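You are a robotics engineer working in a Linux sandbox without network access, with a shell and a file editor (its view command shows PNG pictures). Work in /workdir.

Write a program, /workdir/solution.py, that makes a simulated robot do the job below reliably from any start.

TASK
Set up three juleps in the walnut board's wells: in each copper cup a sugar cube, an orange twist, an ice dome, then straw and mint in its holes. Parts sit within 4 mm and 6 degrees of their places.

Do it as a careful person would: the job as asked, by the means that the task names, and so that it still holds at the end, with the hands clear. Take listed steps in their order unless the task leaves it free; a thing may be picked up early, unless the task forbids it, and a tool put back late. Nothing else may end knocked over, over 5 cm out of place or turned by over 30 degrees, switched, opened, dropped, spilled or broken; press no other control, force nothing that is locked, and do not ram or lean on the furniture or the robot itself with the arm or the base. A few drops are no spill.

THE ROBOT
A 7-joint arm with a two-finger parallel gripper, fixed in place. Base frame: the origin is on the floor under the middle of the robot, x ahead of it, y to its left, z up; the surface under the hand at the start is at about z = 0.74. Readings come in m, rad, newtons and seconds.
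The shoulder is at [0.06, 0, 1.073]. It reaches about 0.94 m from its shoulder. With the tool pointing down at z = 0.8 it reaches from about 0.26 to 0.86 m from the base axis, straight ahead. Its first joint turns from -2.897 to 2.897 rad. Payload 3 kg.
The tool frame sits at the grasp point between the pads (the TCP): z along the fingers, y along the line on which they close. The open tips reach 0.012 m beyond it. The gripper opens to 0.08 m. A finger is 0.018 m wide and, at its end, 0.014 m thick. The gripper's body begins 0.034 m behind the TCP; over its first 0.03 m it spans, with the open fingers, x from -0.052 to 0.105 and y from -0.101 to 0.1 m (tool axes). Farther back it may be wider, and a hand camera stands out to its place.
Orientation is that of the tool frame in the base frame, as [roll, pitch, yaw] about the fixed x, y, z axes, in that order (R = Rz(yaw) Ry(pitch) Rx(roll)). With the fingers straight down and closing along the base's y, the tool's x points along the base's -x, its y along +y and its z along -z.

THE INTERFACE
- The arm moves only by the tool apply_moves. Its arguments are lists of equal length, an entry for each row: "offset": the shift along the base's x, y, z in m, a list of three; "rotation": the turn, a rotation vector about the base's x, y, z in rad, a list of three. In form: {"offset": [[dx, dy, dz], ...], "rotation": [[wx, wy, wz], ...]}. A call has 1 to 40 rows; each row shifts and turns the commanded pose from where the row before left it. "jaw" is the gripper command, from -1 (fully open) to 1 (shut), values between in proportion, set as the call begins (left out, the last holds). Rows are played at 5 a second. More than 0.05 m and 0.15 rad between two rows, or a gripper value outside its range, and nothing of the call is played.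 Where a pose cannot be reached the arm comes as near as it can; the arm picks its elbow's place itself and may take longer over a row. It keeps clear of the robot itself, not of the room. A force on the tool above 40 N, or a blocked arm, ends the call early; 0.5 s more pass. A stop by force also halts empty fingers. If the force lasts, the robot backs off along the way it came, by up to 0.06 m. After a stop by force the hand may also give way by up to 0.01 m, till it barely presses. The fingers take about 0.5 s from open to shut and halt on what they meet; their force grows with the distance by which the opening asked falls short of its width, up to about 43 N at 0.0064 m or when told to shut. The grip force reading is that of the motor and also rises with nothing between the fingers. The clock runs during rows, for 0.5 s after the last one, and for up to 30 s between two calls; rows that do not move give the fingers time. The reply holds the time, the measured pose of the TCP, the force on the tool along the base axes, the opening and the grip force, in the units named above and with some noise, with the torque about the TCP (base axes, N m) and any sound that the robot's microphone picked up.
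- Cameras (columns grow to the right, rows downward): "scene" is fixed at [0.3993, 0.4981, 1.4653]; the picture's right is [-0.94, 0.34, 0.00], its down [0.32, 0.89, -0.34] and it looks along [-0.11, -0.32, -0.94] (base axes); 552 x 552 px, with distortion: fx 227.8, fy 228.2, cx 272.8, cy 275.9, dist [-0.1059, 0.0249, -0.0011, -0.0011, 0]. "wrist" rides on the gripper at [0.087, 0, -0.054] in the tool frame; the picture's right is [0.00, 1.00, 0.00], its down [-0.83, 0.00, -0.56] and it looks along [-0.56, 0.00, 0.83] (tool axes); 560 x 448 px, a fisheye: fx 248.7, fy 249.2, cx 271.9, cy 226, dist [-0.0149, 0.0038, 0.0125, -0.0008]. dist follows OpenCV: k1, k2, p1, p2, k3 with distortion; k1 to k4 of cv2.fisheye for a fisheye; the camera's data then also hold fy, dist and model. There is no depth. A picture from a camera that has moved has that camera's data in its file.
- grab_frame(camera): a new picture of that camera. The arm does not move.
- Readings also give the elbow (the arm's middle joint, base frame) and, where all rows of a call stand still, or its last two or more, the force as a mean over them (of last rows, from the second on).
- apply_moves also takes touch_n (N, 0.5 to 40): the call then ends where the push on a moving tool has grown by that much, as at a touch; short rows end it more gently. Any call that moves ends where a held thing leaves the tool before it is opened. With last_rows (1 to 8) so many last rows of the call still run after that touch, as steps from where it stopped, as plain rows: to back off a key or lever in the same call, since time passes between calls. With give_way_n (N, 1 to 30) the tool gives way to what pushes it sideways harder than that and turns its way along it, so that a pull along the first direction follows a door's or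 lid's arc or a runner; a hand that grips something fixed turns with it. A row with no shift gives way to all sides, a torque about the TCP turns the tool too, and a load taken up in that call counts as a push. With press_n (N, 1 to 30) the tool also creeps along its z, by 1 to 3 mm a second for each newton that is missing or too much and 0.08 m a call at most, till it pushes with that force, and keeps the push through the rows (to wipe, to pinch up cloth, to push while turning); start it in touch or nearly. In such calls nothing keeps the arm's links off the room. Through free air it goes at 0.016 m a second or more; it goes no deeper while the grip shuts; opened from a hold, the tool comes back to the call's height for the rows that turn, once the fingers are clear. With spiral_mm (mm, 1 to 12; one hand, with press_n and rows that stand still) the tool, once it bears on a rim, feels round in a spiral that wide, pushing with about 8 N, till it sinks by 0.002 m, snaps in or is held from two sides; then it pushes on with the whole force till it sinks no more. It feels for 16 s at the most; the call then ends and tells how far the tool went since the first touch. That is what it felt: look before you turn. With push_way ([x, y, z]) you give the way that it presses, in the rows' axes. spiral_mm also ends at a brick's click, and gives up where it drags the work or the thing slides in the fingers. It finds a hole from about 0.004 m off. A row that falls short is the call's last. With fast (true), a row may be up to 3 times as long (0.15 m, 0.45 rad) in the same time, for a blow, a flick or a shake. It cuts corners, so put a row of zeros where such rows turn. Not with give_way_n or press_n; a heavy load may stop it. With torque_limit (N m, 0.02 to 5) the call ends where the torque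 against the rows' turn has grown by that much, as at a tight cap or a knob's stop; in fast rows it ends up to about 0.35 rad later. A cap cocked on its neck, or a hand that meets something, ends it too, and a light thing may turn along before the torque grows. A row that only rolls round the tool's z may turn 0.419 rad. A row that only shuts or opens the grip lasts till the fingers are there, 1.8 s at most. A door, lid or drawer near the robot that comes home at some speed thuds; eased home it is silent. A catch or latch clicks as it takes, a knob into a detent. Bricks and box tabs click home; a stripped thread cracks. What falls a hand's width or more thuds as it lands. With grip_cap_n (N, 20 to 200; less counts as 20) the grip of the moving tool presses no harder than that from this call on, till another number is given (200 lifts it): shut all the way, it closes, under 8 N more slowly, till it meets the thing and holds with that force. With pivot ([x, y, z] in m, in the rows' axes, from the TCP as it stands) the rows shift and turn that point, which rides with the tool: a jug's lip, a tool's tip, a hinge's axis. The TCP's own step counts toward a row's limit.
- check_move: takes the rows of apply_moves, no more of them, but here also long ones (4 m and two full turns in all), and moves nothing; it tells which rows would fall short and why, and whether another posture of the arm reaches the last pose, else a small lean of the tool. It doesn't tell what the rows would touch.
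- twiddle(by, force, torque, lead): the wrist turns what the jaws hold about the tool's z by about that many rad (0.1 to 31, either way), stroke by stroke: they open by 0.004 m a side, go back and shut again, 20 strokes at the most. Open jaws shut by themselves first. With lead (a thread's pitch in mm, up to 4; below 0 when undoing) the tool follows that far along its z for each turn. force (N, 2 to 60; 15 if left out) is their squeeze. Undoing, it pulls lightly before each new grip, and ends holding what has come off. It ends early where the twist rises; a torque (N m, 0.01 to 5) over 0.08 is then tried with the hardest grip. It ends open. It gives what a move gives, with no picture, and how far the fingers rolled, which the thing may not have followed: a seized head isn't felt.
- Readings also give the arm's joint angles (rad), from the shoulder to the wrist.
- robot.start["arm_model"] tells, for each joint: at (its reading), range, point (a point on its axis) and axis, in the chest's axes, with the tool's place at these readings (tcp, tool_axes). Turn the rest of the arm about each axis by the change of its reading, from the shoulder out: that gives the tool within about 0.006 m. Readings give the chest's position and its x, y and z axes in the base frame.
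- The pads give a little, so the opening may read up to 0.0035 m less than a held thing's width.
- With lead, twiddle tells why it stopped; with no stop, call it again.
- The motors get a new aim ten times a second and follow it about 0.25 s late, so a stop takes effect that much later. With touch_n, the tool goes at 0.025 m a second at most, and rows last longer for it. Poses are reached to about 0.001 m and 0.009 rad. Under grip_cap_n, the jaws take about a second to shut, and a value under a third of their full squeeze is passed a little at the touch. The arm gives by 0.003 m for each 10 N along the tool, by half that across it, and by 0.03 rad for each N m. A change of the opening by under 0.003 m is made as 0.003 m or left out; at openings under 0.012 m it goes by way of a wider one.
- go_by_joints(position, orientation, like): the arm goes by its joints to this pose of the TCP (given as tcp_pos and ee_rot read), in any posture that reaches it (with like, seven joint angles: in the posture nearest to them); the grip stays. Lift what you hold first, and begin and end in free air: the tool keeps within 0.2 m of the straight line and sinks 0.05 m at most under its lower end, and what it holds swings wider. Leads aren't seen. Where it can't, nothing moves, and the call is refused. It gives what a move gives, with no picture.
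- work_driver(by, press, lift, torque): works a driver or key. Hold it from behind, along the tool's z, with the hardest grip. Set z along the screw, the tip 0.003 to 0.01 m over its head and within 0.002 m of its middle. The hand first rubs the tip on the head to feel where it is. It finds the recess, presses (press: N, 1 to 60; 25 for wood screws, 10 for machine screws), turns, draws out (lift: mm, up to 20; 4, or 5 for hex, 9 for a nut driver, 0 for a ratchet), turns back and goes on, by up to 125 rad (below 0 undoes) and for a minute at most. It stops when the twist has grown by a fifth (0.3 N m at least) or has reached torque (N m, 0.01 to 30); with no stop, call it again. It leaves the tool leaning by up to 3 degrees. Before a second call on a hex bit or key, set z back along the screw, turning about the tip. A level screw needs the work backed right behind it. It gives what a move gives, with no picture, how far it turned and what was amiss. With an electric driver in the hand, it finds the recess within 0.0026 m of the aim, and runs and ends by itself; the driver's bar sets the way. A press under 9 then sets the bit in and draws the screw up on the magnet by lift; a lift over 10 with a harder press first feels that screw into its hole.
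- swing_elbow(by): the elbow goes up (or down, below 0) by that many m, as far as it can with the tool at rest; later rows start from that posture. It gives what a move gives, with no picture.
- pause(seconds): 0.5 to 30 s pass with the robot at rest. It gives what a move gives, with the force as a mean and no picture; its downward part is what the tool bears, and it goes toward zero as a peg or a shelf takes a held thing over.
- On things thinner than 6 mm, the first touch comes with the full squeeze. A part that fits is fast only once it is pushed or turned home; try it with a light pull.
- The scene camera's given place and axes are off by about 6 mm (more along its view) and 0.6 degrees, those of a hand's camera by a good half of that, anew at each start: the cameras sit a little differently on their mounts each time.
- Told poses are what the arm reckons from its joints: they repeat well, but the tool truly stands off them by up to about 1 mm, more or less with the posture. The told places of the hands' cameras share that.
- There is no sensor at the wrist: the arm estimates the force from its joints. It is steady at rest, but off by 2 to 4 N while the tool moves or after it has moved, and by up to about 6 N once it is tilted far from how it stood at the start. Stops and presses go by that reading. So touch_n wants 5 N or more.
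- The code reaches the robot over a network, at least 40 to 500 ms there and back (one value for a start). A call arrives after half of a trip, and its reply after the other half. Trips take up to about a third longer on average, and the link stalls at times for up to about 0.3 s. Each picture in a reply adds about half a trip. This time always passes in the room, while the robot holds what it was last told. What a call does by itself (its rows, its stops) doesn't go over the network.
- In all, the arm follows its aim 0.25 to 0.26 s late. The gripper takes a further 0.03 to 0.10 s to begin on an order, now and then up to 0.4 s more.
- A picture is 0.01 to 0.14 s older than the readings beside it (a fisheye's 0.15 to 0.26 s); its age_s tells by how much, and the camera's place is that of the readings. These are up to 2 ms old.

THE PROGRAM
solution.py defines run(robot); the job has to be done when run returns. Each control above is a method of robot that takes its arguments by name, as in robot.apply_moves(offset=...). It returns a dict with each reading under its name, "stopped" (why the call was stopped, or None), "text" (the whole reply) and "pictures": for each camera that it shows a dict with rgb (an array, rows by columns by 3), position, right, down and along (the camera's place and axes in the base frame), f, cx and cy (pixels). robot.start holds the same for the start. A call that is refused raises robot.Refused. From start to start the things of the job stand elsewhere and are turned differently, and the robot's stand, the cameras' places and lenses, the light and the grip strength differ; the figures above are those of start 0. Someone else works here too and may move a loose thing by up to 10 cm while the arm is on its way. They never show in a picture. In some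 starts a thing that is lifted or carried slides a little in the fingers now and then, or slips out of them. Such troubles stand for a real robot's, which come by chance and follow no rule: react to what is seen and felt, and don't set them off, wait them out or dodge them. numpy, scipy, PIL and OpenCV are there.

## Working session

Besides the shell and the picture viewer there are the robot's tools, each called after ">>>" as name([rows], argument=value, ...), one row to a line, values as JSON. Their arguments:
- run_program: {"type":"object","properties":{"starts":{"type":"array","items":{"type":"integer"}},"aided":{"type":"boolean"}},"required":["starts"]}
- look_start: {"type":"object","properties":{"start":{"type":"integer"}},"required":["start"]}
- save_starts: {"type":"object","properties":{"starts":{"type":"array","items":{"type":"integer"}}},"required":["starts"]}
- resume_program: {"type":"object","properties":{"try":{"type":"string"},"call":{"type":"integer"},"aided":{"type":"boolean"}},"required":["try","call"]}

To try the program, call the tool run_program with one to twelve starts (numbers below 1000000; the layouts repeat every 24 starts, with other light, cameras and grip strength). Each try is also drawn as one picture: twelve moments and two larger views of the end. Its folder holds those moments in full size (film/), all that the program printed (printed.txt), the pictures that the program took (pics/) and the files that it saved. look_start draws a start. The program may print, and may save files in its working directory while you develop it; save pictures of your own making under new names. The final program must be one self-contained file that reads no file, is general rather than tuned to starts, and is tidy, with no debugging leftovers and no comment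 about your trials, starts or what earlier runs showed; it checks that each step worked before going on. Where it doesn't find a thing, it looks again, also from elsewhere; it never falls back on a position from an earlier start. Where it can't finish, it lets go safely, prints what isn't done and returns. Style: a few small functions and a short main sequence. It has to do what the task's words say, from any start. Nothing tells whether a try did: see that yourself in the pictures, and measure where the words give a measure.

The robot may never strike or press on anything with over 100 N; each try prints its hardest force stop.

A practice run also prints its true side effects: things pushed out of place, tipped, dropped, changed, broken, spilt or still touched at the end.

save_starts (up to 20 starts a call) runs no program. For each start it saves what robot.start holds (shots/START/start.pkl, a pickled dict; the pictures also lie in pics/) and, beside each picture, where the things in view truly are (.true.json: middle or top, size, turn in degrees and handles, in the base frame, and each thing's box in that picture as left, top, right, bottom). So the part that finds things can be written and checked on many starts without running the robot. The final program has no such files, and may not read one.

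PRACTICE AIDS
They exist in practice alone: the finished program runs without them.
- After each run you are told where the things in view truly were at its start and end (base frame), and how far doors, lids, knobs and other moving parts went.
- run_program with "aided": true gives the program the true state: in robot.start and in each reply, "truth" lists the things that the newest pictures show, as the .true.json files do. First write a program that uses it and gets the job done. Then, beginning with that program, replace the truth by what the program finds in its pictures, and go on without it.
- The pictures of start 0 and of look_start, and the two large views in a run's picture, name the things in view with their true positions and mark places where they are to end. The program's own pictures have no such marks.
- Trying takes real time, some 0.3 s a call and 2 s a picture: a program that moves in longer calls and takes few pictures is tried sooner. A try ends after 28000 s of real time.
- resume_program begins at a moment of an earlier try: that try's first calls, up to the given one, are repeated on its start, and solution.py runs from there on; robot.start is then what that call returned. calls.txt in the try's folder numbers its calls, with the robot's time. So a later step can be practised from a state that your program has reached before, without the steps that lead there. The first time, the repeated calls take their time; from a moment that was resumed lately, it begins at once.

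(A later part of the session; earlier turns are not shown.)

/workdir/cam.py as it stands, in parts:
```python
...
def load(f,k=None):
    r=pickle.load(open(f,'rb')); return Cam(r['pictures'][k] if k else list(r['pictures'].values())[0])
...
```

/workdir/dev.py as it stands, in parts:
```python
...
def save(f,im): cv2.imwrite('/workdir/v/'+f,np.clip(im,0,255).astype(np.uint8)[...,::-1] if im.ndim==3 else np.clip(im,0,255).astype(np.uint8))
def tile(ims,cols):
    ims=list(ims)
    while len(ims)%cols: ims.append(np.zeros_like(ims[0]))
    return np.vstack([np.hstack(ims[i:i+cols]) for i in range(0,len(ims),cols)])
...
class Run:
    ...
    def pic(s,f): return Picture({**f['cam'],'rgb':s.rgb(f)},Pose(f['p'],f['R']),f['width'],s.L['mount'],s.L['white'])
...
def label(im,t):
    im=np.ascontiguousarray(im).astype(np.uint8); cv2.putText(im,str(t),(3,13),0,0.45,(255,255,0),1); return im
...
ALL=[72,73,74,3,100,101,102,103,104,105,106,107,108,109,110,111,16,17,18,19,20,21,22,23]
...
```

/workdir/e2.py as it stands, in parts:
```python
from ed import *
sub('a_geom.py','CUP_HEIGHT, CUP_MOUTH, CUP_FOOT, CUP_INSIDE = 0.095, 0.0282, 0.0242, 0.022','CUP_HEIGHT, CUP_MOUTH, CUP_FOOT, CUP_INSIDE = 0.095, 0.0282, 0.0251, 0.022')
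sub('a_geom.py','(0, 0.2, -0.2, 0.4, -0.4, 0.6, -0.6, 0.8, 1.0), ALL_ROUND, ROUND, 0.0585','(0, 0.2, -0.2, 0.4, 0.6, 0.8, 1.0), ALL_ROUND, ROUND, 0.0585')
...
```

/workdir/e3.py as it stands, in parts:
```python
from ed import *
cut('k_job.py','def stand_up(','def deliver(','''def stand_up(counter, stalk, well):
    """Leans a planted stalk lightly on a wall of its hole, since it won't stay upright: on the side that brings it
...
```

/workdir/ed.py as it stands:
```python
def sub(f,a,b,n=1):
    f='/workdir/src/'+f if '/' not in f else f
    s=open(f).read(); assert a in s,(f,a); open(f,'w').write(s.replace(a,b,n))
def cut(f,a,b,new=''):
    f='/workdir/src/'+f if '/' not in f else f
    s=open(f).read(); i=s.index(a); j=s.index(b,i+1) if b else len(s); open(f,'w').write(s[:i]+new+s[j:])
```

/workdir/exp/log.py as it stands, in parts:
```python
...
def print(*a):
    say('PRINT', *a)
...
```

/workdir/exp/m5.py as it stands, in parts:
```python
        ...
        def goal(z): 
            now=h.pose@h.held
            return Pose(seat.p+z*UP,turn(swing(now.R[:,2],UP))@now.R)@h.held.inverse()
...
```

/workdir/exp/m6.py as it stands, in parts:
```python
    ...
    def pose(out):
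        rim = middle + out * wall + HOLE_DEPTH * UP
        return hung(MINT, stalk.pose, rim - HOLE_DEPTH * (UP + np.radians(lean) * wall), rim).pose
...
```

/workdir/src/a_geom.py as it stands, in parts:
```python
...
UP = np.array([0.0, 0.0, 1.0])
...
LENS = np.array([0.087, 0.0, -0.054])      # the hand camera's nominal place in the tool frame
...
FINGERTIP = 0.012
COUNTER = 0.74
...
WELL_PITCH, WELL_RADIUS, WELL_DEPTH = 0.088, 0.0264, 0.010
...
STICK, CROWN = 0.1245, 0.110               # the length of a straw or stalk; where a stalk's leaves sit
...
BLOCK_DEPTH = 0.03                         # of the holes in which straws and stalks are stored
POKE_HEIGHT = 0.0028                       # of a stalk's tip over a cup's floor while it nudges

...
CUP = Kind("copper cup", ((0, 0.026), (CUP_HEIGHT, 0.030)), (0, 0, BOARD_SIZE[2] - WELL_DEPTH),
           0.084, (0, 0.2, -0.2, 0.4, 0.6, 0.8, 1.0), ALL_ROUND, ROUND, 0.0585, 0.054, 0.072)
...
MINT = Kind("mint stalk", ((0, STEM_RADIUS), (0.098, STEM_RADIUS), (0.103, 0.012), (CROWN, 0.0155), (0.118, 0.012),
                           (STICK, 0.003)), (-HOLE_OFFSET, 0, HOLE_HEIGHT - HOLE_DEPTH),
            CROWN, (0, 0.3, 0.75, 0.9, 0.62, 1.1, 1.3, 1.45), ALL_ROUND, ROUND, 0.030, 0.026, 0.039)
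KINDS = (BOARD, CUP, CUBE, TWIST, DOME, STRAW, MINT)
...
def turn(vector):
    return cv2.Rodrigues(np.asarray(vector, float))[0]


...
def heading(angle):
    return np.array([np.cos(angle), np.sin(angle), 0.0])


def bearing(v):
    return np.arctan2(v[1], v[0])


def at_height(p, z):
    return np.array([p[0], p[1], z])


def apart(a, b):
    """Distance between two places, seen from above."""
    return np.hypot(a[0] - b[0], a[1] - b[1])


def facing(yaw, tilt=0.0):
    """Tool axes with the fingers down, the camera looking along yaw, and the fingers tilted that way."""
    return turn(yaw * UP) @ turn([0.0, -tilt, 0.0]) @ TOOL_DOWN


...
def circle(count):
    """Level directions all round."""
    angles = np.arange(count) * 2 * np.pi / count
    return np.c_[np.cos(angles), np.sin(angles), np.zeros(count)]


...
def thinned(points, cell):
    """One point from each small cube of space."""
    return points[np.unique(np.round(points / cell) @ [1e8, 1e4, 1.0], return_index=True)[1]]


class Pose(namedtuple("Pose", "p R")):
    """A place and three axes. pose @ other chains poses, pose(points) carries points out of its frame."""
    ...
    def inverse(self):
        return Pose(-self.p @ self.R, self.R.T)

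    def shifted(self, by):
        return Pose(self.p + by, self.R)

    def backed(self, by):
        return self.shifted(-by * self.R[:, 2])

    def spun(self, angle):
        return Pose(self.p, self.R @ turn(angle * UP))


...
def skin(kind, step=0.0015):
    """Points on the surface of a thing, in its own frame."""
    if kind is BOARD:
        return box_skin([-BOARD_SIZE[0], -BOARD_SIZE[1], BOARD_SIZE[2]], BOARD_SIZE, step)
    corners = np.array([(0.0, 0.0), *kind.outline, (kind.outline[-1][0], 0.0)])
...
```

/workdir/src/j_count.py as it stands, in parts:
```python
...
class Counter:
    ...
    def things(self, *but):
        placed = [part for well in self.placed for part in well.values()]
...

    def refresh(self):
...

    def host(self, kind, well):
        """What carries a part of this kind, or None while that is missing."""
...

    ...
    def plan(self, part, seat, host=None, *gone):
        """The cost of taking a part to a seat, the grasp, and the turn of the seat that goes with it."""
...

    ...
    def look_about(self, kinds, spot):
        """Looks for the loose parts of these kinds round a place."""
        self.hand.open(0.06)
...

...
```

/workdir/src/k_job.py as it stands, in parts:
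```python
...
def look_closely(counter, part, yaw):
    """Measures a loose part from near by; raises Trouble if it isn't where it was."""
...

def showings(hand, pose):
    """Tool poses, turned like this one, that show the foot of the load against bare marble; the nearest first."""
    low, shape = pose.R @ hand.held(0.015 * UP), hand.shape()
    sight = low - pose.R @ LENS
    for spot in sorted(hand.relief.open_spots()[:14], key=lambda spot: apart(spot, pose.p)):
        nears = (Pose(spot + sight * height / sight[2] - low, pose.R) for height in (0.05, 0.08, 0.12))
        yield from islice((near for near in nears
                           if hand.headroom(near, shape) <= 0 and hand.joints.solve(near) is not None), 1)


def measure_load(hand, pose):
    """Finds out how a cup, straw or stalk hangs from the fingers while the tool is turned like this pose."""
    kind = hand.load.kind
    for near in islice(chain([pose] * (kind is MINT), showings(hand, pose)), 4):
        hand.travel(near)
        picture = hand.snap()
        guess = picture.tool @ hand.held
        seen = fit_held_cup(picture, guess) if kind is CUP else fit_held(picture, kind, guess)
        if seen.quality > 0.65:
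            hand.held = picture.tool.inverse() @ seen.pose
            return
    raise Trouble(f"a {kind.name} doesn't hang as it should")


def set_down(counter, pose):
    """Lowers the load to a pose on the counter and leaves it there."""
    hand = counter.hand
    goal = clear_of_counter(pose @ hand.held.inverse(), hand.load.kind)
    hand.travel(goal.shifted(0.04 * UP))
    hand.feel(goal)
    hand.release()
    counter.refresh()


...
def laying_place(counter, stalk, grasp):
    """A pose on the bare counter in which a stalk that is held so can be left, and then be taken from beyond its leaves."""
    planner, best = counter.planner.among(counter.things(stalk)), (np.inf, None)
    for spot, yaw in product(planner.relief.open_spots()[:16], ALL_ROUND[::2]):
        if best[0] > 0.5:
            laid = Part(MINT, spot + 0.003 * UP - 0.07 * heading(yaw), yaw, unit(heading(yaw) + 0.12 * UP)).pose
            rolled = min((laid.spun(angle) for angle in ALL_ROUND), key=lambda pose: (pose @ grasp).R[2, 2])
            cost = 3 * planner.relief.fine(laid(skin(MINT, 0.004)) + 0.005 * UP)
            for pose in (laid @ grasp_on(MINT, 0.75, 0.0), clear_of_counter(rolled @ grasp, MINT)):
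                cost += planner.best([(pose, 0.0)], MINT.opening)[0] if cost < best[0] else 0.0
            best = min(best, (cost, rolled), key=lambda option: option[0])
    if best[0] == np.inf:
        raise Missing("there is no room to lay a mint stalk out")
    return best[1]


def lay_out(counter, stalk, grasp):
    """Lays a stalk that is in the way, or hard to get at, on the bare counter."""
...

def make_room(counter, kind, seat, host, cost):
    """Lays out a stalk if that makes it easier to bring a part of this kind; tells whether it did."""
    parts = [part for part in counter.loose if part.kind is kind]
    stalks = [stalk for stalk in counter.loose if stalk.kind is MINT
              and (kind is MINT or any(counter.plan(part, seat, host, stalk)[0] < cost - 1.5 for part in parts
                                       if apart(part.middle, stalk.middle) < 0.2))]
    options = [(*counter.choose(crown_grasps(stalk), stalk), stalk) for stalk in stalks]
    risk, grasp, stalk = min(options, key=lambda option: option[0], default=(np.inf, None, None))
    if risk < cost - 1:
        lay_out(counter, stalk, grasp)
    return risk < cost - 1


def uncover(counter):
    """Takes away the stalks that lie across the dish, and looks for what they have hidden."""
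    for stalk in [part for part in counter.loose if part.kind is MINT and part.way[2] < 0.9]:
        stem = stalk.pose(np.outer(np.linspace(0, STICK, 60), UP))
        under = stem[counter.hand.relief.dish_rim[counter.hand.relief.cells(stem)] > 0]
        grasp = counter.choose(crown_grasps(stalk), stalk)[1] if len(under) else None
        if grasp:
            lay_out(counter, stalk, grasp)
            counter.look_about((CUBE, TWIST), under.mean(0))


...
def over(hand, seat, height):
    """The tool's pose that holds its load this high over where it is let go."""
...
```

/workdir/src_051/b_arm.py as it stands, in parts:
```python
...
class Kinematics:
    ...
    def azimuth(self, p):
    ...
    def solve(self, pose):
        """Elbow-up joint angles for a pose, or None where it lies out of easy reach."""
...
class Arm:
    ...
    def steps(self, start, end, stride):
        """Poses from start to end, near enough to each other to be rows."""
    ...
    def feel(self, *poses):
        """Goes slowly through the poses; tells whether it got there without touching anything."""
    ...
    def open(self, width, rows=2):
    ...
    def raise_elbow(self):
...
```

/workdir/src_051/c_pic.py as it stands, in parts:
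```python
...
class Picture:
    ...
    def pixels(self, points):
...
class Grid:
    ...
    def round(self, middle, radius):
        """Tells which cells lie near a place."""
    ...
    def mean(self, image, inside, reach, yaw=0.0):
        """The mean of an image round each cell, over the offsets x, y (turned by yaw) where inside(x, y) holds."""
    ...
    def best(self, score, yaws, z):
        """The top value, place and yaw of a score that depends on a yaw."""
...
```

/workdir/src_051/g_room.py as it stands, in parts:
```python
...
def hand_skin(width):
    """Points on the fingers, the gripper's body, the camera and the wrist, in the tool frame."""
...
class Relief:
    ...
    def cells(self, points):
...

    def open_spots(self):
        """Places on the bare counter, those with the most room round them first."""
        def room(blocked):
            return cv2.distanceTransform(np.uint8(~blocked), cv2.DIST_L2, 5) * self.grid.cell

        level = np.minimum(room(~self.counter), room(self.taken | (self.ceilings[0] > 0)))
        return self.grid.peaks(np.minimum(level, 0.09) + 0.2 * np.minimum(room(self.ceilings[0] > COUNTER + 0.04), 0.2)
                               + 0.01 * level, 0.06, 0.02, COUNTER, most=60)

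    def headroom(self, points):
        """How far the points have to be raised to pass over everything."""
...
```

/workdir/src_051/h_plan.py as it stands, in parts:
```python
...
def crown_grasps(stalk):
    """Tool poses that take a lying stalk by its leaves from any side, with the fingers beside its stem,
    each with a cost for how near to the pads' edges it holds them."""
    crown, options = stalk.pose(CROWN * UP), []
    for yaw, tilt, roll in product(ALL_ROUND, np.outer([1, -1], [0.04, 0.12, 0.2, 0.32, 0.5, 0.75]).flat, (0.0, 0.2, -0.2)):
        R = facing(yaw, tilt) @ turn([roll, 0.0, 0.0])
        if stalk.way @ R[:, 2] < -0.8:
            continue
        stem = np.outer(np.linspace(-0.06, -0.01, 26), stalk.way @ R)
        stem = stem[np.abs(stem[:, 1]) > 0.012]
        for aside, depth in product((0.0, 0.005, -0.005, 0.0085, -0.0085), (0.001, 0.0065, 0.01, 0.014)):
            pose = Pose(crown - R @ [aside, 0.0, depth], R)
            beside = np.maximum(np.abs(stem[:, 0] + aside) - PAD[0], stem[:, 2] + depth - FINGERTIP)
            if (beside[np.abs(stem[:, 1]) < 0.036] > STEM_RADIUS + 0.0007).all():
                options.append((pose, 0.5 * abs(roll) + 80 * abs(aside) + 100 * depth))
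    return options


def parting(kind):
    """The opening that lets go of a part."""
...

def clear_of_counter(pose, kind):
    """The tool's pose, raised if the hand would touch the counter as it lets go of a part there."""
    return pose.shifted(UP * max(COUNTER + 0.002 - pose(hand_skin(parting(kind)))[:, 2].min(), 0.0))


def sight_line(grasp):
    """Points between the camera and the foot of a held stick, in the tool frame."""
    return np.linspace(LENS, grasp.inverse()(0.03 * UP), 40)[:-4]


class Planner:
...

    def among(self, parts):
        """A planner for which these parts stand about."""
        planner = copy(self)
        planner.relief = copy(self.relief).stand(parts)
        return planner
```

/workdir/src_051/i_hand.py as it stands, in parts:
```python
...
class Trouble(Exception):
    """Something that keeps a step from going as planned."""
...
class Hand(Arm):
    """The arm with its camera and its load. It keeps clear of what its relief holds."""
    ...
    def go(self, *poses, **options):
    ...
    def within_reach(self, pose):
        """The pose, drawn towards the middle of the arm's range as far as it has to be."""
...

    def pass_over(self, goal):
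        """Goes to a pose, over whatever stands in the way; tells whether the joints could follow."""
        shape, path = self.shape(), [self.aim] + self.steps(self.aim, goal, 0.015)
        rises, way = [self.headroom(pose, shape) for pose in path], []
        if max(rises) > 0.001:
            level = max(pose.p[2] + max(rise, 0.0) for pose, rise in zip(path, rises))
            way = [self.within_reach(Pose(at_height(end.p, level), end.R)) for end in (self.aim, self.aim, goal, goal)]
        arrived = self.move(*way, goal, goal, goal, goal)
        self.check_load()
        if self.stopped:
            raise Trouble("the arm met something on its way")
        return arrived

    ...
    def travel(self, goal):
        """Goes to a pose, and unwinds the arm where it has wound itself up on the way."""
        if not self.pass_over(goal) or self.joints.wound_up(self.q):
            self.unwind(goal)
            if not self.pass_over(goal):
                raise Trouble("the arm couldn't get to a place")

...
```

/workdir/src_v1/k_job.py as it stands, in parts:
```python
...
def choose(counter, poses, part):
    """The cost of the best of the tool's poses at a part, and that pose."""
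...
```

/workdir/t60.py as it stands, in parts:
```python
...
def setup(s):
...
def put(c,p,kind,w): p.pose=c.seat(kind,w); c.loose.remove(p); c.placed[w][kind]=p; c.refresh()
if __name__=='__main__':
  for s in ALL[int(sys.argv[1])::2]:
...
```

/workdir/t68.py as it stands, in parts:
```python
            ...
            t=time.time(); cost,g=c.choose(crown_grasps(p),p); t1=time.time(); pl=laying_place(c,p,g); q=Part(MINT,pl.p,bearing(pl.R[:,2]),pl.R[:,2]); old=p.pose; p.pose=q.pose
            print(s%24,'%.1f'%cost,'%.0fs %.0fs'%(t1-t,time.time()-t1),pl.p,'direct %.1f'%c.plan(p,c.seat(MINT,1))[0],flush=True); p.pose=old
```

View /workdir/v/a.png

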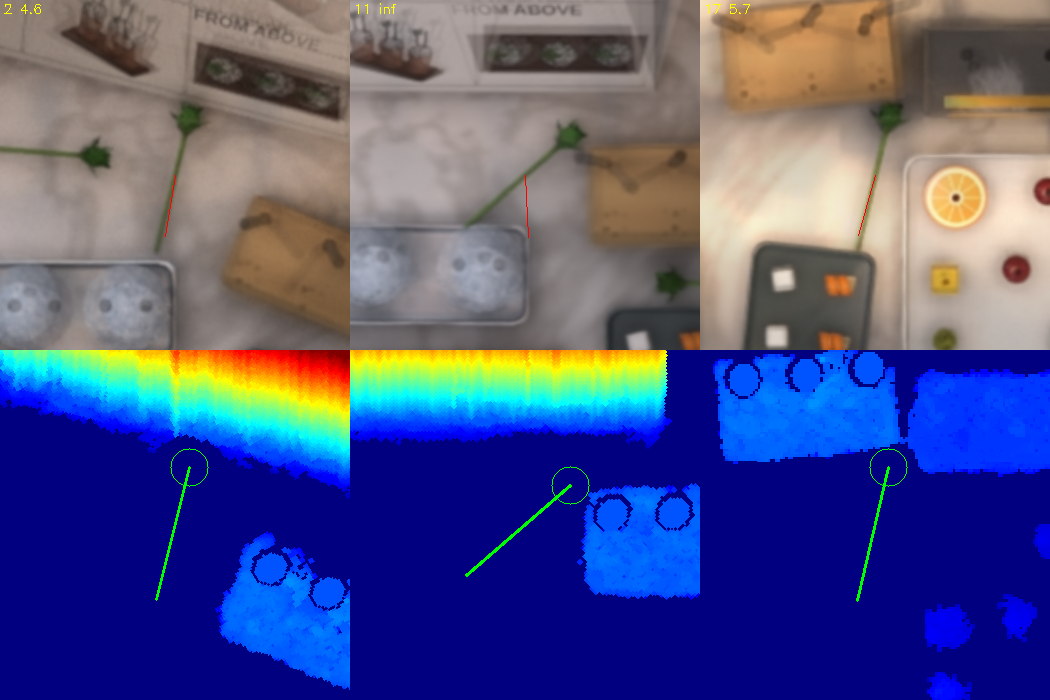

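```bash
cd /workdir && cat exp/m1.py; grep -l "def _run" runs/*/solution.py 2>/dev/null | head -1; for d in runs/*/; do if grep -q "STEMGRIP\|stem_grip\|by_stem" $d/solution.py 2>/dev/null; then echo $d; fi; done | head; cat exp/m6.py
```

```text
def run(robot):
    x=X(robot); a=x.a; a.open(0.045); x.over(a.pose,1.1); x.cal()
    c=np.array([0.436,0.128,0.749]); P=x.round(c,0.2,0.27); M=find(MINT,P,c,0.05)[0]; print(M.foot,M.way,M.quality)
    yaw=bearing(-M.way); print('yaw',yaw,x.K.azimuth(c))
    side=np.cross(UP,heading(yaw)); crown=M.pose(CROWN*UP); print(crown)
    # tool vertical over the crown, closing across the stem
    G=Pose(at_height(crown,0.757),facing(yaw+np.pi,0))
    if x.K.solve(G) is None: G=Pose(G.p,facing(yaw,0)); print('flipped')
    x.over(G); a.move(G.backed(0.05)); x.snap(['mint']); a.feel(G); x.snap(['mint'])
    for w in np.arange(0.034,0.003,-0.001):
        a.open(w+0.004); a.open(w); print('%.4f'%w,a.width,a.squeeze)
        if a.squeeze>1.2: break
    x.snap(['mint']); a.move(G.backed(0.05)); x.snap(['mint']); x.log('up')
    a.move(G); a.open(0.045); x.snap(['mint']); a.move(G.backed(0.1)); x.snap(['mint'])
    x.done()
runs/048_start104/solution.py

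def trial(counter, stalk, hole, place, cup, sign, lean, overshoot, pre, press):
    hand, grasp = counter.hand, counter.choose(grasps_from_above(stalk, hole), stalk)[1]
    wall = sign * hole.R[:, 0]
    approach(hand, stalk, grasp)
    take(counter, stalk, grasp)
    crown = hand.pose(hand.pose.inverse()(stalk.pose(CROWN * UP)) * [1, 0, 1])
    hand.held = hand.pose.inverse() @ hung(MINT, stalk.pose, stalk.foot, crown).pose
    middle = at_height(place.p + (cup @ wall - 0.001) * wall + 0.5 * (cup - (cup @ wall) * wall), hole.p[2])
    def pose(out):
        rim = middle + out * wall + HOLE_DEPTH * UP
        return hung(MINT, stalk.pose, rim - HOLE_DEPTH * (UP + np.radians(lean) * wall), rim).pose
    def at(out): return (pose(out) @ hand.held.inverse()).shifted(0.003 * UP)
    hand.go(hand.aim.shifted(0.003 * UP), at(0.0), stride=0.004)
    if pre:
        out = -HOLE_PLAY + np.radians(lean) * HOLE_DEPTH
        hand.go(at(out), stride=0.001)
    hand.go(at(HOLE_PLAY - 0.001), stride=0.002)
    hand.settle(pose(HOLE_PLAY - 0.001))
    hand.go(hand.aim.shifted((0.001 + overshoot) * wall), stride=0.0007)
    hand.go(hand.aim.shifted(UP * (hole.p[2] - press - (hand.pose @ hand.held).p[2])))
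    t = hand.snap().tool; h = place.inverse() @ t @ hand.held
    hand.release()
    return h
def _run(robot):
    hand = Hand(robot); counter = survey(hand); rng = np.random.default_rng(int(counter.far * 1e7) % 100000); w = 1
    for kind in (CUP, DOME, STRAW): fit(counter, kind, w)
    if STRAW not in counter.placed[w]: return
    for _ in range(4):
        try:
            if MINT not in counter.placed[w]: bring(counter, MINT, w)
        except Trouble as t:
            print(t); recover(counter, MINT, w)
    if MINT not in counter.placed[w]: return
    part, seat, place = counter.placed[w][MINT], counter.seat(MINT, w), counter.place(MINT, w)
    cup = at_height(counter.placed[w][CUP].foot - counter.place(CUP, w).p, 0); last = None
    while True:
        seen = inspect(counter, MINT, w)
        if not seen: return
        if last:
            T = lambda n, z: next(((np.array(t['centre']) - counter.place(CUP, w).p) @ place.R * 1e3 for t in LOG['T'] if n in t['name'] and apart(t['centre'], place.p) < 0.02), np.full(3, np.nan))
            s = place.inverse() @ seen.pose
            LOG['events'].append(('trial', last, s.p, s.R[:, 2], cup @ place.R, T('dome', 0), true_of(seen), place.p, place.R))
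        if len(LOG['calls']) > 740: return
        part.pose = seen.pose; hole = within_hole(part, seat); counter.refresh()
        args = (rng.choice([-1, -1, 1]), rng.choice([1.2, 1.9, 2.8]), rng.choice([0.0003, 0.001, 0.0018]), rng.random() < 0.7, rng.choice([0.0, 0.0008]))
        try: last = (args, tuple(trial(counter, part, hole, place, cup, *args)))
        except Trouble as t:
            print(t); last = None; recover(counter, MINT, w)
```

```bash
cd /workdir && cat > t130.py <<'E'
from dev import *
ims=[]
for name in ('047_start142','051_start119','052_start111','043_start107'):
    r=Run(name); best=[]
    for i,f in enumerate(r.F):
        if 'file' not in f or f['load']: continue
        for t in f['truth']:
            if 'cup' in t['name'] and 70<t['tilt']<110:
                best.append((np.linalg.norm(np.array(f['cam']['position'])-t['centre']),i,t))
    seen=[]
    for d,i,t in sorted(best,key=lambda b:b[0]):
        if sum(np.linalg.norm(np.array(t['centre'])-s)<0.01 for s in seen)>=2: continue
        seen.append(np.array(t['centre'])); p=r.pic(r.F[i]); x,y=p.pixels(np.array(t['centre'])).astype(int)
        pad=cv2.copyMakeBorder(p.rgb,100,100,100,100,0); 
        ims.append(label(cv2.resize(pad[y:y+200,x:x+200],(300,300)),'%s %d d%.2f'%(name[-3:],i,d))); print(name,i,r.F[i]['tag'],t)
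save('a.png',tile(ims,4))
E
python3 t130.py | cut -c1-330
```

```text
Traceback (most recent call last):
  File "/workdir/t130.py", line 15, in <module>
    ims.append(label(cv2.resize(pad[y:y+200,x:x+200],(300,300)),'%s %d d%.2f'%(name[-3:],i,d))); print(name,i,r.F[i]['tag'],t)
                     ~~~~~~~~~~^^^^^^^^^^^^^^^^^^^^^^^^^^^^^^^^
cv2.error: OpenCV(4.12.0) /io/opencv/modules/imgproc/src/resize.cpp:4208: error: (-215:Assertion failed) !ssize.empty() in function 'resize'
```

View /workdir/v/a.png

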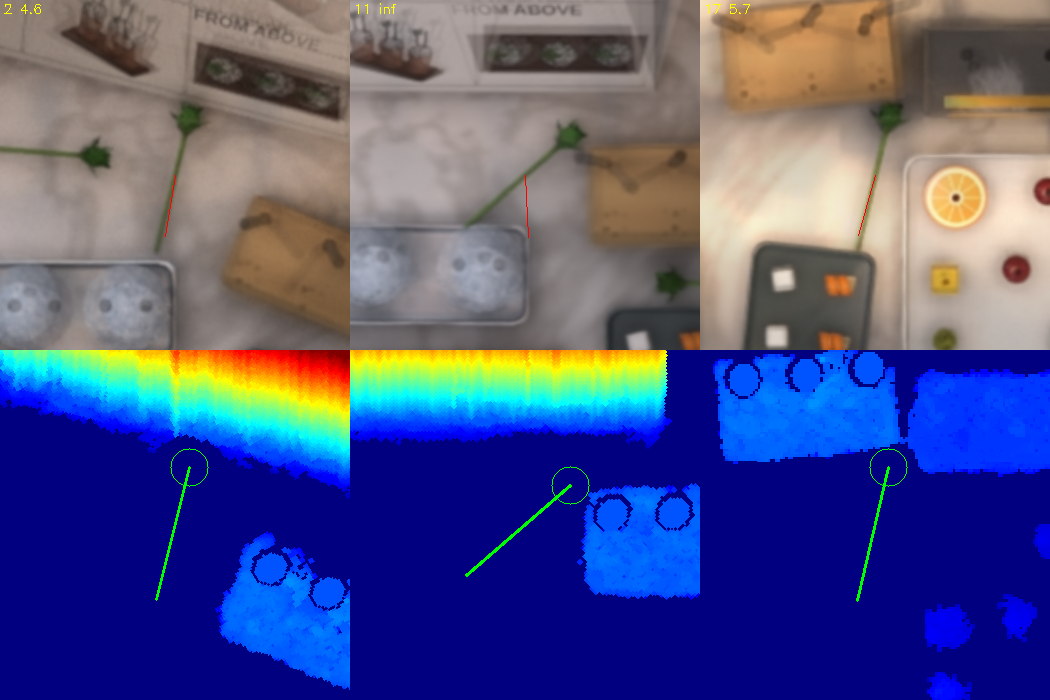

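```bash
cd /workdir && sed -i 's/        seen.append(np.array(t\[.centre.\])); p=r.pic(r.F\[i\]); x,y=p.pixels(np.array(t\[.centre.\])).astype(int)/        p=r.pic(r.F[i]); x,y=p.pixels(np.array(t["centre"])).astype(int)\n        if not (60<x<500 and 40<y<330): continue\n        seen.append(np.array(t["centre"]))/' t130.py && python3 t130.py | cut -c1-300
```

```text
047_start142 58 recover/look_about {'name': 'copper julep cup', 'centre': [0.59, 0.357, 0.767], 'size': [0.06, 0.06, 0.095], 'yaw': 8.0, 'tilt': 87, 'foot_top_z': [0.723, 0.812]}
047_start142 61 fetch/look_closely {'name': 'copper julep cup', 'centre': [0.59, 0.357, 0.767], 'size': [0.06, 0.06, 0.095], 'yaw': 8.0, 'tilt': 87, 'foot_top_z': [0.723, 0.812]}
051_start119 484 lay_out/fetch/look_closely {'name': 'copper julep cup', 'centre': [0.775, 0.202, 0.767], 'size': [0.06, 0.06, 0.095], 'yaw': 176.0, 'tilt': 87, 'foot_top_z': [0.733, 0.802]}
051_start119 483 lay_out/fetch/look_closely {'name': 'copper julep cup', 'centre': [0.775, 0.202, 0.767], 'size': [0.06, 0.06, 0.095], 'yaw': 176.0, 'tilt': 87, 'foot_top_z': [0.733, 0.802]}
051_start119 262 fetch/look_closely {'name': 'copper julep cup', 'centre': [0.261, 0.515, 0.767], 'size': [0.06, 0.06, 0.095], 'yaw': 79.0, 'tilt': 88, 'foot_top_z': [0.728, 0.805]}
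051_start119 270 fetch/look_closely {'name': 'copper julep cup', 'centre': [0.261, 0.515, 0.767], 'size': [0.06, 0.06, 0.095], 'yaw': 79.0, 'tilt': 88, 'foot_top_z': [0.728, 0.805]}
052_start111 90 fetch/look_closely {'name': 'copper julep cup', 'centre': [0.543, 0.411, 0.767], 'size': [0.06, 0.06, 0.095], 'yaw': -143.0, 'tilt': 87, 'foot_top_z': [0.723, 0.812]}
052_start111 125 inspect {'name': 'copper julep cup', 'centre': [0.543, 0.411, 0.767], 'size': [0.06, 0.06, 0.095], 'yaw': -143.0, 'tilt': 87, 'foot_top_z': [0.723, 0.812]}
043_start107 345 fetch/take/grip {'name': 'copper julep cup', 'centre': [0.474, 0.566, 0.777], 'size': [0.06, 0.06, 0.095], 'yaw': -124.0, 'tilt': 86, 'foot_top_z': [0.734, 0.819]}
043_start107 334 fetch {'name': 'copper julep cup', 'centre': [0.474, 0.566, 0.777], 'size': [0.06, 0.06, 0.095], 'yaw': -124.0, 'tilt': 86, 'foot_top_z': [0.734, 0.819]}
043_start107 96 inspect {'name': 'copper julep cup', 'centre': [0.45, 0.545, 0.788], 'size': [0.06, 0.06, 0.095], 'yaw': 69.0, 'tilt': 87, 'foot_top_z': [0.749, 0.828]}
043_start107 98 inspect {'name': 'copper julep cup', 'centre': [0.45, 0.545, 0.788], 'size': [0.06, 0.06, 0.095], 'yaw': 69.0, 'tilt': 87, 'foot_top_z': [0.749, 0.828]}
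043_start107 55 fetch/look_closely {'name': 'copper julep cup', 'centre': [0.438, 0.529, 0.788], 'size': [0.06, 0.06, 0.095], 'yaw': 38.0, 'tilt': 87, 'foot_top_z': [0.749, 0.828]}
043_start107 52 recover/look_about {'name': 'copper julep cup', 'centre': [0.438, 0.529, 0.788], 'size': [0.06, 0.06, 0.095], 'yaw': 38.0, 'tilt': 87, 'foot_top_z': [0.749, 0.828]}
```

View /workdir/v/a.png

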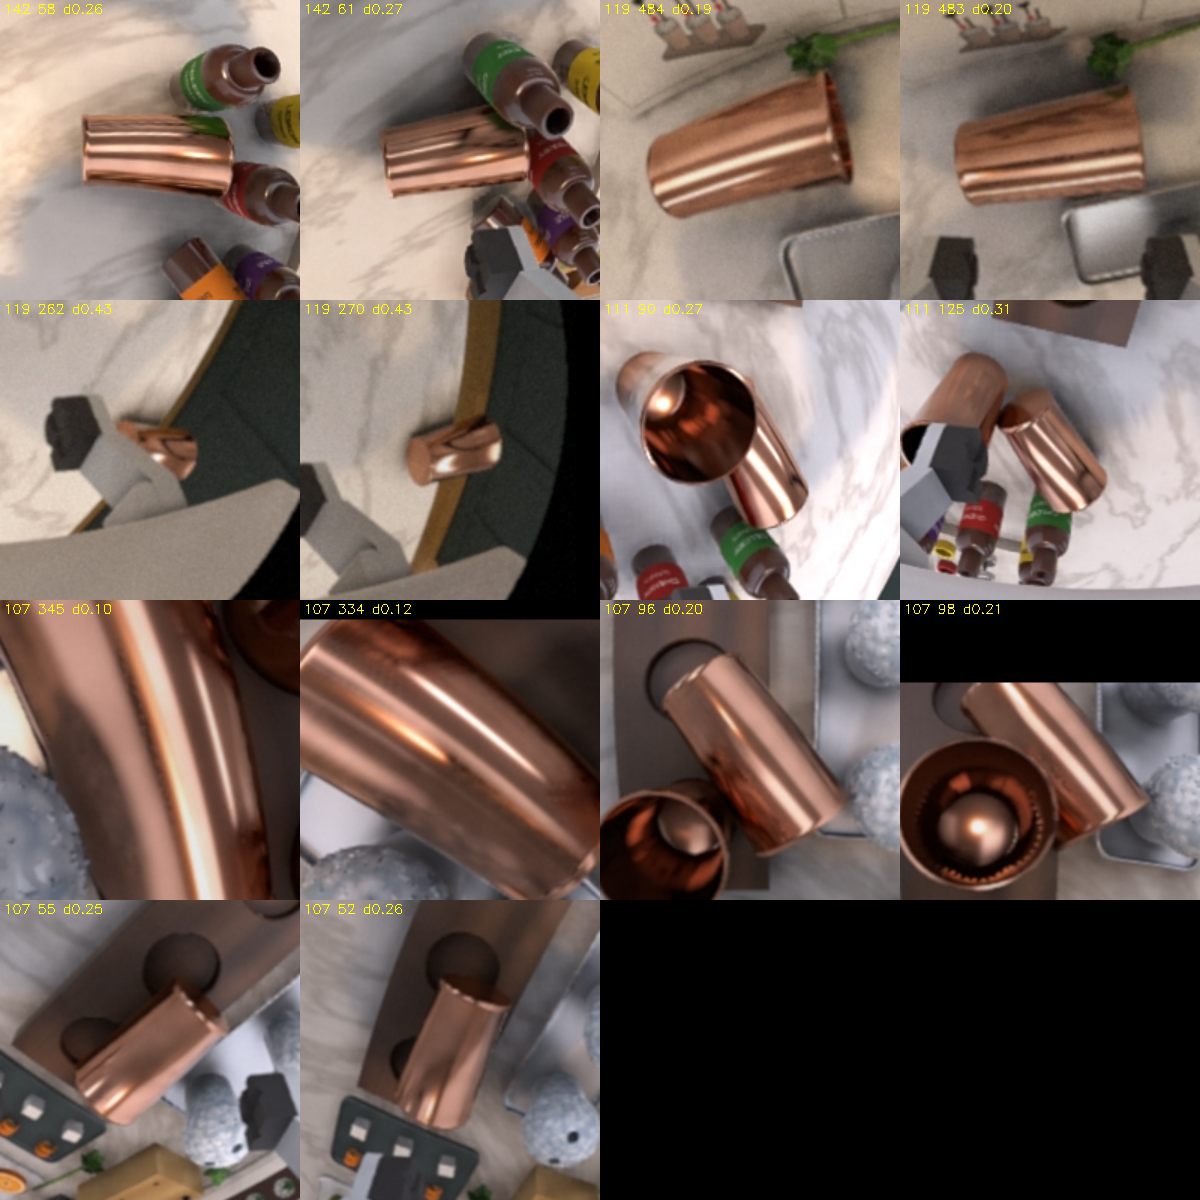

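```bash
cd /workdir && cp -r src src_054 && cat > t131.py <<'E'
from dev import *
from t60 import setup,put
def hand_of(c):
    h=Hand.__new__(Hand); h.joints=c.hand.joints; h.relief=c.hand.relief; h.load=None; h.width=0.0585; c.hand=h; return h
def level(h,*poses):
    shape=h.shape()
    return max(p.p[2]+max(h.headroom(p,shape),0.0) for a,b in zip(poses,poses[1:]) for p in [a]+h.steps(a,b,0.015))
def routed(h,a,b):
    st=h.steps(a,b,0.015); half=st[len(st)//2]
    best=(level(h,a,b),0)
    for r in (0.07,0.14,0.21):
        for d in circle(8):
            v=half.shifted(r*d); l=level(h,a,v,b)
            if l+0.05*r<best[0]+0.05*best[1] and h.joints.solve(v) is not None: best=(l,r)
    return best[0]
if __name__=='__main__':
  for s in ALL[int(sys.argv[1])::2]:
    c=setup(s); h=hand_of(c); txt=''
    for w in (2,1,0):
        seat=c.seat(CUP,w); L=[p for p in c.loose if p.kind is CUP]
        if not L: continue
        cost,g,spin,p=min([(*c.plan(p,seat,c.host(CUP,w)),p) for p in L],key=lambda x:x[0])
        h.load=p; h.held=g.inverse(); c.refresh(); a=(p.pose@g).shifted(0.03*UP); sv=seat.spun(spin)
        b=over(h,sv,WELL_DEPTH+0.018); S=list(showings(h,over(h,sv,0.0))); z0=(p.pose@g).p[2]; F=lambda z:'%3.0f'%((z-z0)*1e3)
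        bs=min(S,key=lambda n:max(level(h,a,n),level(h,n,b)))
        txt+=' | now %s %s  spot %s %s  via %s %s'%(F(level(h,a,S[0])),F(level(h,S[0],b)),F(level(h,a,bs)),F(level(h,bs,b)),F(routed(h,a,S[0])),F(routed(h,S[0],b)))
        h.load=None; put(c,p,CUP,w)
    print('%2d'%(s%24),txt,flush=True)
E
(python3 t131.py 0 > o0.txt 2>&1 &  python3 t131.py 1 > o1.txt 2>&1; wait); cat o0.txt o1.txt | sort -n
```

```text
 0  | now 112  42  spot  76  42  via  40  42 | now  36 124  spot  36  41  via  36  41 | now  74 100  spot  74 100  via  66 100
 1  | now  47  41  spot  45  43  via  36  41 | now 125  96  spot  36 101  via 101  41 | now  79  41  spot  76  63  via  54  41
 2  | now  38  40  spot  38  40  via  38  40 | now 100  41  spot 100  41  via  39  41 | now  91  41  spot  66  41  via  38  41
 3  | now  35  40  spot  35  40  via  35  40 | now  66 124  spot  39  41  via  66  66 | now  40  41  spot  40  41  via  36  41
 4  | now  38  40  spot  38  40  via  38  40 | now  35  40  spot  35  40  via  35  40 | now  35  95  spot  35  95  via  35  40
 5  | now 105 105  spot  38  40  via 105 105 | now 100 100  spot 100 100  via 100 100 | now  36 101  spot  36 101  via  36  41
 6  | now 104  41  spot  66  41  via  67  41 | now  36  41  spot  36  41  via  36  41 | now  92  41  spot  43  41  via  36  41
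 7  | now  36  41  spot  36  41  via  36  41 | now  36  41  spot  36  41  via  36  41 | now 100  41  spot  36  41  via  36  41
 8  | now  65  65  spot  35  40  via  65  65 | now  35  53  spot  35  40  via  35  40 | now  89 123  spot  35  43  via  35  43
 9  | now  39  41  spot  39  41  via  39  41 | now  39  41  spot  39  41  via  39  41 | now  36  41  spot  36  41  via  36  41
10  | now 114  65  spot  48  40  via  65  65 | now 100  40  spot  87  47  via 100  40 | now 123 123  spot  35  40  via  51  40
11  | now 111  40  spot  41  41  via  38  40 | now 111  68  spot 111  68  via  35  40 | now  35  40  spot  35  40  via  35  40
12  | now  65  65  spot  38  40  via  65  65 | now 100 100  spot 100 100  via 100 100 | now  80 101  spot  80 101  via  80 101
13  | now 111  41  spot  47  41  via  39  41 | now 106 106  spot  36  41  via 106 106 | now 107 107  spot  37  42  via 107 107
14  | now  65  65  spot  35  40  via  65  65 | now  38  40  spot  38  40  via  38  40 | now  63  40  spot  63  40  via  35  40
15  | now 111  41  spot 100  66  via 100  41 | now  46 123  spot  35  40  via  46  46 | now 121  40  spot 121  40  via  35  40
16  | now 111  65  spot 100  40  via  87  65 | now 111 105  spot  35  40  via 105 105 | now 105 105  spot  35  40  via 105 105
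17  | now 100  41  spot  80  43  via  86  41 | now 111  66  spot  94 101  via 101  66 | now  66  66  spot  66  66  via  66  66
18  | now 111  66  spot 100  41  via 100  66 | now  35  40  spot  35  40  via  35  40 | now  39  84  spot  39  84  via  39  84
19  | now  64  64  spot  34  39  via  64  64 | now  34  39  spot  34  39  via  34  39 | now 105  39  spot  52  50  via  67  39
20  | now  36  41  spot  36  41  via  36  41 | now 111  41  spot  36 101  via 101  41 | now  36  41  spot  36  41  via  36  41
21  | now 111  65  spot  35  40  via  65  65 | now  38  40  spot  38  40  via  38  40 | now  36 124  spot  66  66  via  36  41
22  | now 100  41  spot 100  41  via 100  41 | now  35  40  spot  35  40  via  35  40 | now  35  40  spot  35  40  via  35  40
23  | now  35  40  spot  35  40  via  35  40 | now  40  40  spot  35  40  via  40  40 | now 100  40  spot  35  40  via  38  40
```

```bash
cd /workdir && cat > e4.py <<'E'
from ed import *
# --- low carrying
sub('i_hand.py','''    def pass_over(self, goal):
        """Goes to a pose, over whatever stands in the way; tells whether the joints could follow."""
        shape, path = self.shape(), [self.aim] + self.steps(self.aim, goal, 0.015)
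        rises, way = [self.headroom(pose, shape) for pose in path], []
        if max(rises) > 0.001:
            level = max(pose.p[2] + max(rise, 0.0) for pose, rise in zip(path, rises))
            way = [self.within_reach(Pose(at_height(end.p, level), end.R)) for end in (self.aim, self.aim, goal, goal)]
''','''    def clearance(self, shape, *poses):
        """The level at which the tool passes over everything from pose to pose, and how far that lifts it at most."""
        path = [poses[0]] + [step for start, end in zip(poses, poses[1:]) for step in self.steps(start, end, 0.015)]
        rises = np.maximum([self.headroom(pose, shape) for pose in path], 0.0)
        return max(rises + [pose.p[2] for pose in path]), rises.max()

    def go_round(self, goal):
        """Goes half the way to a pose, so that the load passes beside tall things rather than over them."""
        shape, way = thinned(self.shape(), 0.012), self.steps(self.aim, goal, 0.015)
        half = way[len(way) // 2]
        direct = self.clearance(shape, self.aim, goal)[0]
        if direct > max(self.aim.p[2], goal.p[2]) + 0.015:
            vias = [half.shifted(far * aside) for far in (0.07, 0.14, 0.21) for aside in circle(8)]
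            options = [(self.clearance(shape, self.aim, via, goal)[0] + 0.1 * apart(via.p, half.p), via) for via in vias]
            for cost, via in sorted(options, key=lambda option: option[0]):
                if cost < direct and self.joints.solve(via) is not None:
                    return self.pass_over(via.shifted(UP * max(self.headroom(via, self.shape()), 0.0)))

    def pass_over(self, goal):
        """Goes to a pose, over whatever stands in the way; tells whether the joints could follow."""
        (level, rise), way = self.clearance(self.shape(), self.aim, goal), []
        if rise > 0.001:
            way = [self.within_reach(Pose(at_height(end.p, level), end.R)) for end in (self.aim, self.aim, goal, goal)]
''')
sub('i_hand.py','''wound itself up on the way."""
''','''wound itself up on the way."""
        if self.load and self.load.kind is CUP:
            self.go_round(goal)
''')
cut('k_job.py','def showings','def measure_load','''def showings(hand, pose):
    """Tool poses, turned like this one, that show the foot of the load against bare marble.
    The first are those to which the way is short and, for a cup, low."""
    low, shape, options = pose.R @ hand.held(0.015 * UP), hand.shape(), []
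    sight, rough = low - pose.R @ LENS, thinned(shape, 0.012)
    for spot in hand.relief.open_spots()[:14]:
        nears = (Pose(spot + sight * height / sight[2] - low, pose.R) for height in (0.05, 0.08, 0.12))
        for near in islice((near for near in nears if hand.headroom(near, shape) <= 0), 1):
            height = near.p[2] + hand.clearance(rough, hand.aim, near, pose)[0] if hand.load.kind is CUP else 0.0
            options.append((apart(spot, pose.p) + 5 * height, near))
    return (near for _, near in sorted(options, key=lambda option: option[0]) if hand.joints.solve(near) is not None)


''')
# --- swinging a stalk
sub('a_geom.py','''POKE_HEIGHT =''','''ASTRIDE = (0.015, 0.0075)                  # openings to get astride a stalk's stem, and to lead it without a squeeze
POKE_HEIGHT =''')
cut('h_plan.py','def clear_of_counter','def sight_line','''def clear_of_counter(pose, opening):
    """The tool's pose, raised if the hand would touch the counter at this opening."""
    return pose.shifted(UP * max(COUNTER + 0.002 - pose(hand_skin(opening))[:, 2].min(), 0.0))


''')
sub('k_job.py','clear_of_counter(pose @ hand.held.inverse(), hand.load.kind)','clear_of_counter(pose @ hand.held.inverse(), parting(hand.load.kind))')
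sub('k_job.py','clear_of_counter(rolled @ grasp, MINT)','clear_of_counter(rolled @ grasp, MINT.opening)')
sub('h_plan.py','''80 * abs(aside) + 100 * depth))''','''80 * abs(aside) + 100 * depth + 3 * (abs(aside) + depth > 0.0135)))''')
sub('h_plan.py','''    def among(self, parts):''','''    def astride(self, stalk, along, side, opening):
        """The cost and the pose of the tool with a finger on either side of a lying stalk, this far from its foot."""
        spot, axes = stalk(along * UP), facing(bearing(stalk.R[:, 2]) + side)
        outward = np.cross(heading(self.joints.azimuth(spot)), UP)
        poses = [(clear_of_counter(Pose(spot, turn(lean * outward) @ axes).backed(0.006), opening), 2 * lean)
                 for lean in np.arange(0.0, 0.45, 0.1)]
        return self.best([(pose, cost) for pose, cost in poses if pose([0, 0, FINGERTIP])[2] < spot[2] - 0.001], opening)

    def swinging(self, stalk):
        """The cost of the best way to swing a lying stalk round by its stem to where its leaves can be gripped,
        and the tool's poses on that way."""
        points, best = skin(MINT, 0.003), (np.inf, [])
        fouled = self.relief.fouls(stalk.pose(points))
        for pivot, along, side, sense in product((0.0, 0.045), (0.07, 0.05), (0.0, np.pi), (1, -1)):
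            hub, way, risk = stalk.pose(pivot * UP), [], 0.0
            for angle in np.arange(0.0, 3.1, 0.2):
                spin = turn(sense * angle * UP)
                pose = Pose(hub + spin @ (stalk.foot - hub), spin @ stalk.pose.R)
                cost, tool = self.astride(pose, along, side, ASTRIDE[angle > 0])
                way, risk = way + [tool], max(risk, cost + 30 * max(self.relief.fouls(pose(points)) - fouled, 0.0))
                if risk + 0.2 * angle >= best[0]:
                    break
                if angle > 0.5:
                    grip = min(self.astride(pose, CROWN, other, MINT.opening + 0.02)[0] for other in (0.0, np.pi))
                    best = min(best, (risk + 0.2 * angle + grip, way), key=lambda option: option[0])
        return best

    def among(self, parts):''')
sub('g_room.py','''    def open_spots(self):''','''    def fouls(self, points):
        """The share of the points that lie inside something."""
        return np.mean(np.maximum(self.ceilings[0], self.rims)[self.cells(points)] > points[:, 2])

    def open_spots(self):''')
sub('k_job.py','''def make_room(''','''def swing_out(counter, stalk):
    """Swings a stalk out of a tight or far corner. Its stem wouldn't bear a grip, so it lies loosely between the fingers."""
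    hand = counter.hand
    look_closely(counter, stalk, hand.joints.azimuth(stalk.middle))
    way = counter.planner.among(counter.things(stalk)).swinging(stalk)[1]
    if not way:
        raise Trouble("there is no room to swing a mint stalk round")
    hand.open(ASTRIDE[0])
    hand.travel(way[0].backed(0.04))
    hand.raise_elbow()
    hand.feel(way[0])
    if np.linalg.norm(hand.pose.p - way[0].p) < 0.003:
        hand.open(ASTRIDE[1])
        hand.feel(*way[1:])
        hand.open(ASTRIDE[0])
    counter.planner.shunned.append(way[0])
    hand.go(hand.aim.backed(0.04), stride=0.015)
    counter.look_about([MINT], stalk.middle)


def make_room(''')
cut('k_job.py','''    risk, grasp, stalk = min(options''','def uncover','''    risk, grasp, stalk = min(options, key=lambda option: option[0], default=(np.inf, None, None))
    options = [(counter.planner.among(counter.things(other)).swinging(other)[0], other)
               for other in stalks if risk > 3 and other.way[2] < 0.9]
    effort, stuck = min(options, key=lambda option: option[0], default=(np.inf, None))
    if effort < min(risk, cost - 1):
        swing_out(counter, stuck)
    elif risk < cost - 1:
        lay_out(counter, stalk, grasp)
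    return min(risk, effort) < cost - 1


''')
E
python3 e4.py && cat > t132.py <<'E'
from dev import *
from t60 import setup,put
for s in ALL[int(sys.argv[1])::2]:
    c=setup(s)
    for kind in KINDS[1:-1]:
        for w in (2,1,0):
            L=[p for p in c.loose if p.kind is kind]
            if L: put(c,min(L,key=lambda p:c.plan(p,c.seat(kind,w),c.host(kind,w))[0]),kind,w)
    for p in [p for p in c.loose if p.kind is MINT and p.way[2]<0.9]:
        risk,g=c.choose(crown_grasps(p),p)
        if risk>1.5:
            t=time.time(); cost,way=c.planner.among(c.things(p)).swinging(p); t=time.time()-t
            print(s%24,p.middle.round(2),'risk %.1f'%risk,g and g.inverse()(CROWN*UP)*1e3,'direct %.1f'%c.plan(p,c.seat(MINT,1))[0],'swing %.1f n %d t %.1f'%(cost,len(way),t),way and ((way[0].p-way[-1].p)*1e3).round(),way and [round(float(np.arccos(-w.R[2,2])),1) for w in way[::3]],flush=True)
E
(python3 t132.py 0 > o0.txt 2>&1 &  python3 t132.py 1 > o1.txt 2>&1; wait); cat o0.txt o1.txt | sort -n
```

```text
                            ~~~~~~~~~~~~~~~~~~~~~~~~~~~~~~~~~~~~~^^^
                            ~~~~~~~~~~~~~~~~~~~~~~~~~~~~~~~~~~~~~^^^
    t=time.time(); cost,way=c.planner.among(c.things(p)).swinging(p); t=time.time()-t
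    t=time.time(); cost,way=c.planner.among(c.things(p)).swinging(p); t=time.time()-t
  File "/workdir/t132.py", line 12, in <module>
  File "/workdir/t132.py", line 12, in <module>
  File "<string>", line 1403, in swinging
  File "<string>", line 1403, in swinging
Traceback (most recent call last):
Traceback (most recent call last):
TypeError: tuple indices must be integers or slices, not numpy.bool
TypeError: tuple indices must be integers or slices, not numpy.bool
```

```bash
cd /workdir && sed -i 's/ASTRIDE\[angle > 0\]/ASTRIDE[1 if way else 0]/' src/h_plan.py && (python3 t132.py 0 > o0.txt 2>&1 &  python3 t132.py 1 > o1.txt 2>&1; wait); cat o0.txt o1.txt | sort -n
```

```text
0 [0.75 0.5  0.75] risk 4.1 [ 5.  -0.   6.5] direct inf swing inf n 0 t 0.2 [] []
1 [0.59 0.6  0.75] risk 5.0 [-0. -0. 14.] direct inf swing inf n 0 t 0.2 [] []
2 [0.58 0.64 0.75] risk 7.6 [ 0.  0. 14.] direct inf swing inf n 0 t 0.4 [] []
3 [0.68 0.58 0.75] risk 2.0 [-0. -0. 10.] direct inf swing inf n 0 t 0.2 [] []
4 [0.43 0.74 0.75] risk 1.7 [0.  0.  6.5] direct inf swing inf n 0 t 0.3 [] []
4 [0.47 0.58 0.78] risk 1.9 [ 0. -0. 10.] direct 10.2 swing 5.2 n 8 t 1.4 [61.  0.  0.] [0.0, 0.0, 0.0]
5 [0.76 0.01 0.75] risk 3.6 [ 8.5 -0.   1. ] direct inf swing 3.6 n 14 t 3.2 [ 5. -9.  0.] [0.0, 0.0, 0.0, 0.1, 0.1]
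5 [0.78 0.16 0.75] risk 3.8 [-0.  0. 10.] direct inf swing inf n 0 t 0.2 [] []
6 [0.79 0.04 0.76] risk 1.8 [0.  0.  6.5] direct inf swing inf n 0 t 0.2 [] []
9 [0.53 0.64 0.75] risk 2.5 [-5.  -0.   6.5] direct inf swing inf n 0 t 0.2 [] []
9 [0.64 0.54 0.75] risk 2.3 [-0.  0. 10.] direct inf swing inf n 0 t 0.2 [] []
11 [0.6  0.62 0.75] risk inf None direct inf swing 17.2 n 13 t 1.8 [44. 13. -0.] [0.2, 0.2, 0.1, 0.0, 0.0]
11 [0.65 0.44 0.75] risk 2.4 [-8.5  0.   1. ] direct inf swing 3.1 n 6 t 1.6 [13. 45.  3.] [0.3, 0.1]
12 [0.62 0.56 0.75] risk 4.9 [-0. -0. 14.] direct inf swing inf n 0 t 0.2 [] []
15 [0.75 0.18 0.75] risk 1.5 [ 5.  -0.   6.5] direct inf swing inf n 0 t 0.2 [] []
16 [0.77 0.2  0.75] risk 2.2 [-0. -0. 10.] direct inf swing 9.4 n 12 t 1.4 [ 41. -79.   0.] [0.0, 0.0, 0.0, 0.0]
16 [0.79 0.22 0.76] risk 5.3 [-5.  -0.   6.5] direct inf swing inf n 0 t 0.3 [] []
17 [ 0.66 -0.16  0.75] risk 5.7 [8.5 0.  1. ] direct inf swing 3.2 n 12 t 3.5 [ 7. -6. -2.] [0.0, 0.0, 0.1, 0.1]
17 [0.79 0.23 0.75] risk 2.6 [-0.  0. 10.] direct inf swing inf n 0 t 0.2 [] []
18 [0.78 0.04 0.75] risk 6.2 [-0. -0. 14.] direct inf swing inf n 0 t 0.2 [] []
19 [0.8  0.24 0.75] risk 2.5 [ 0.  -0.   6.5] direct inf swing inf n 0 t 0.2 [] []
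21 [0.57 0.48 0.75] risk 5.1 [ 0.  0. 14.] direct inf swing inf n 0 t 0.2 [] []
```

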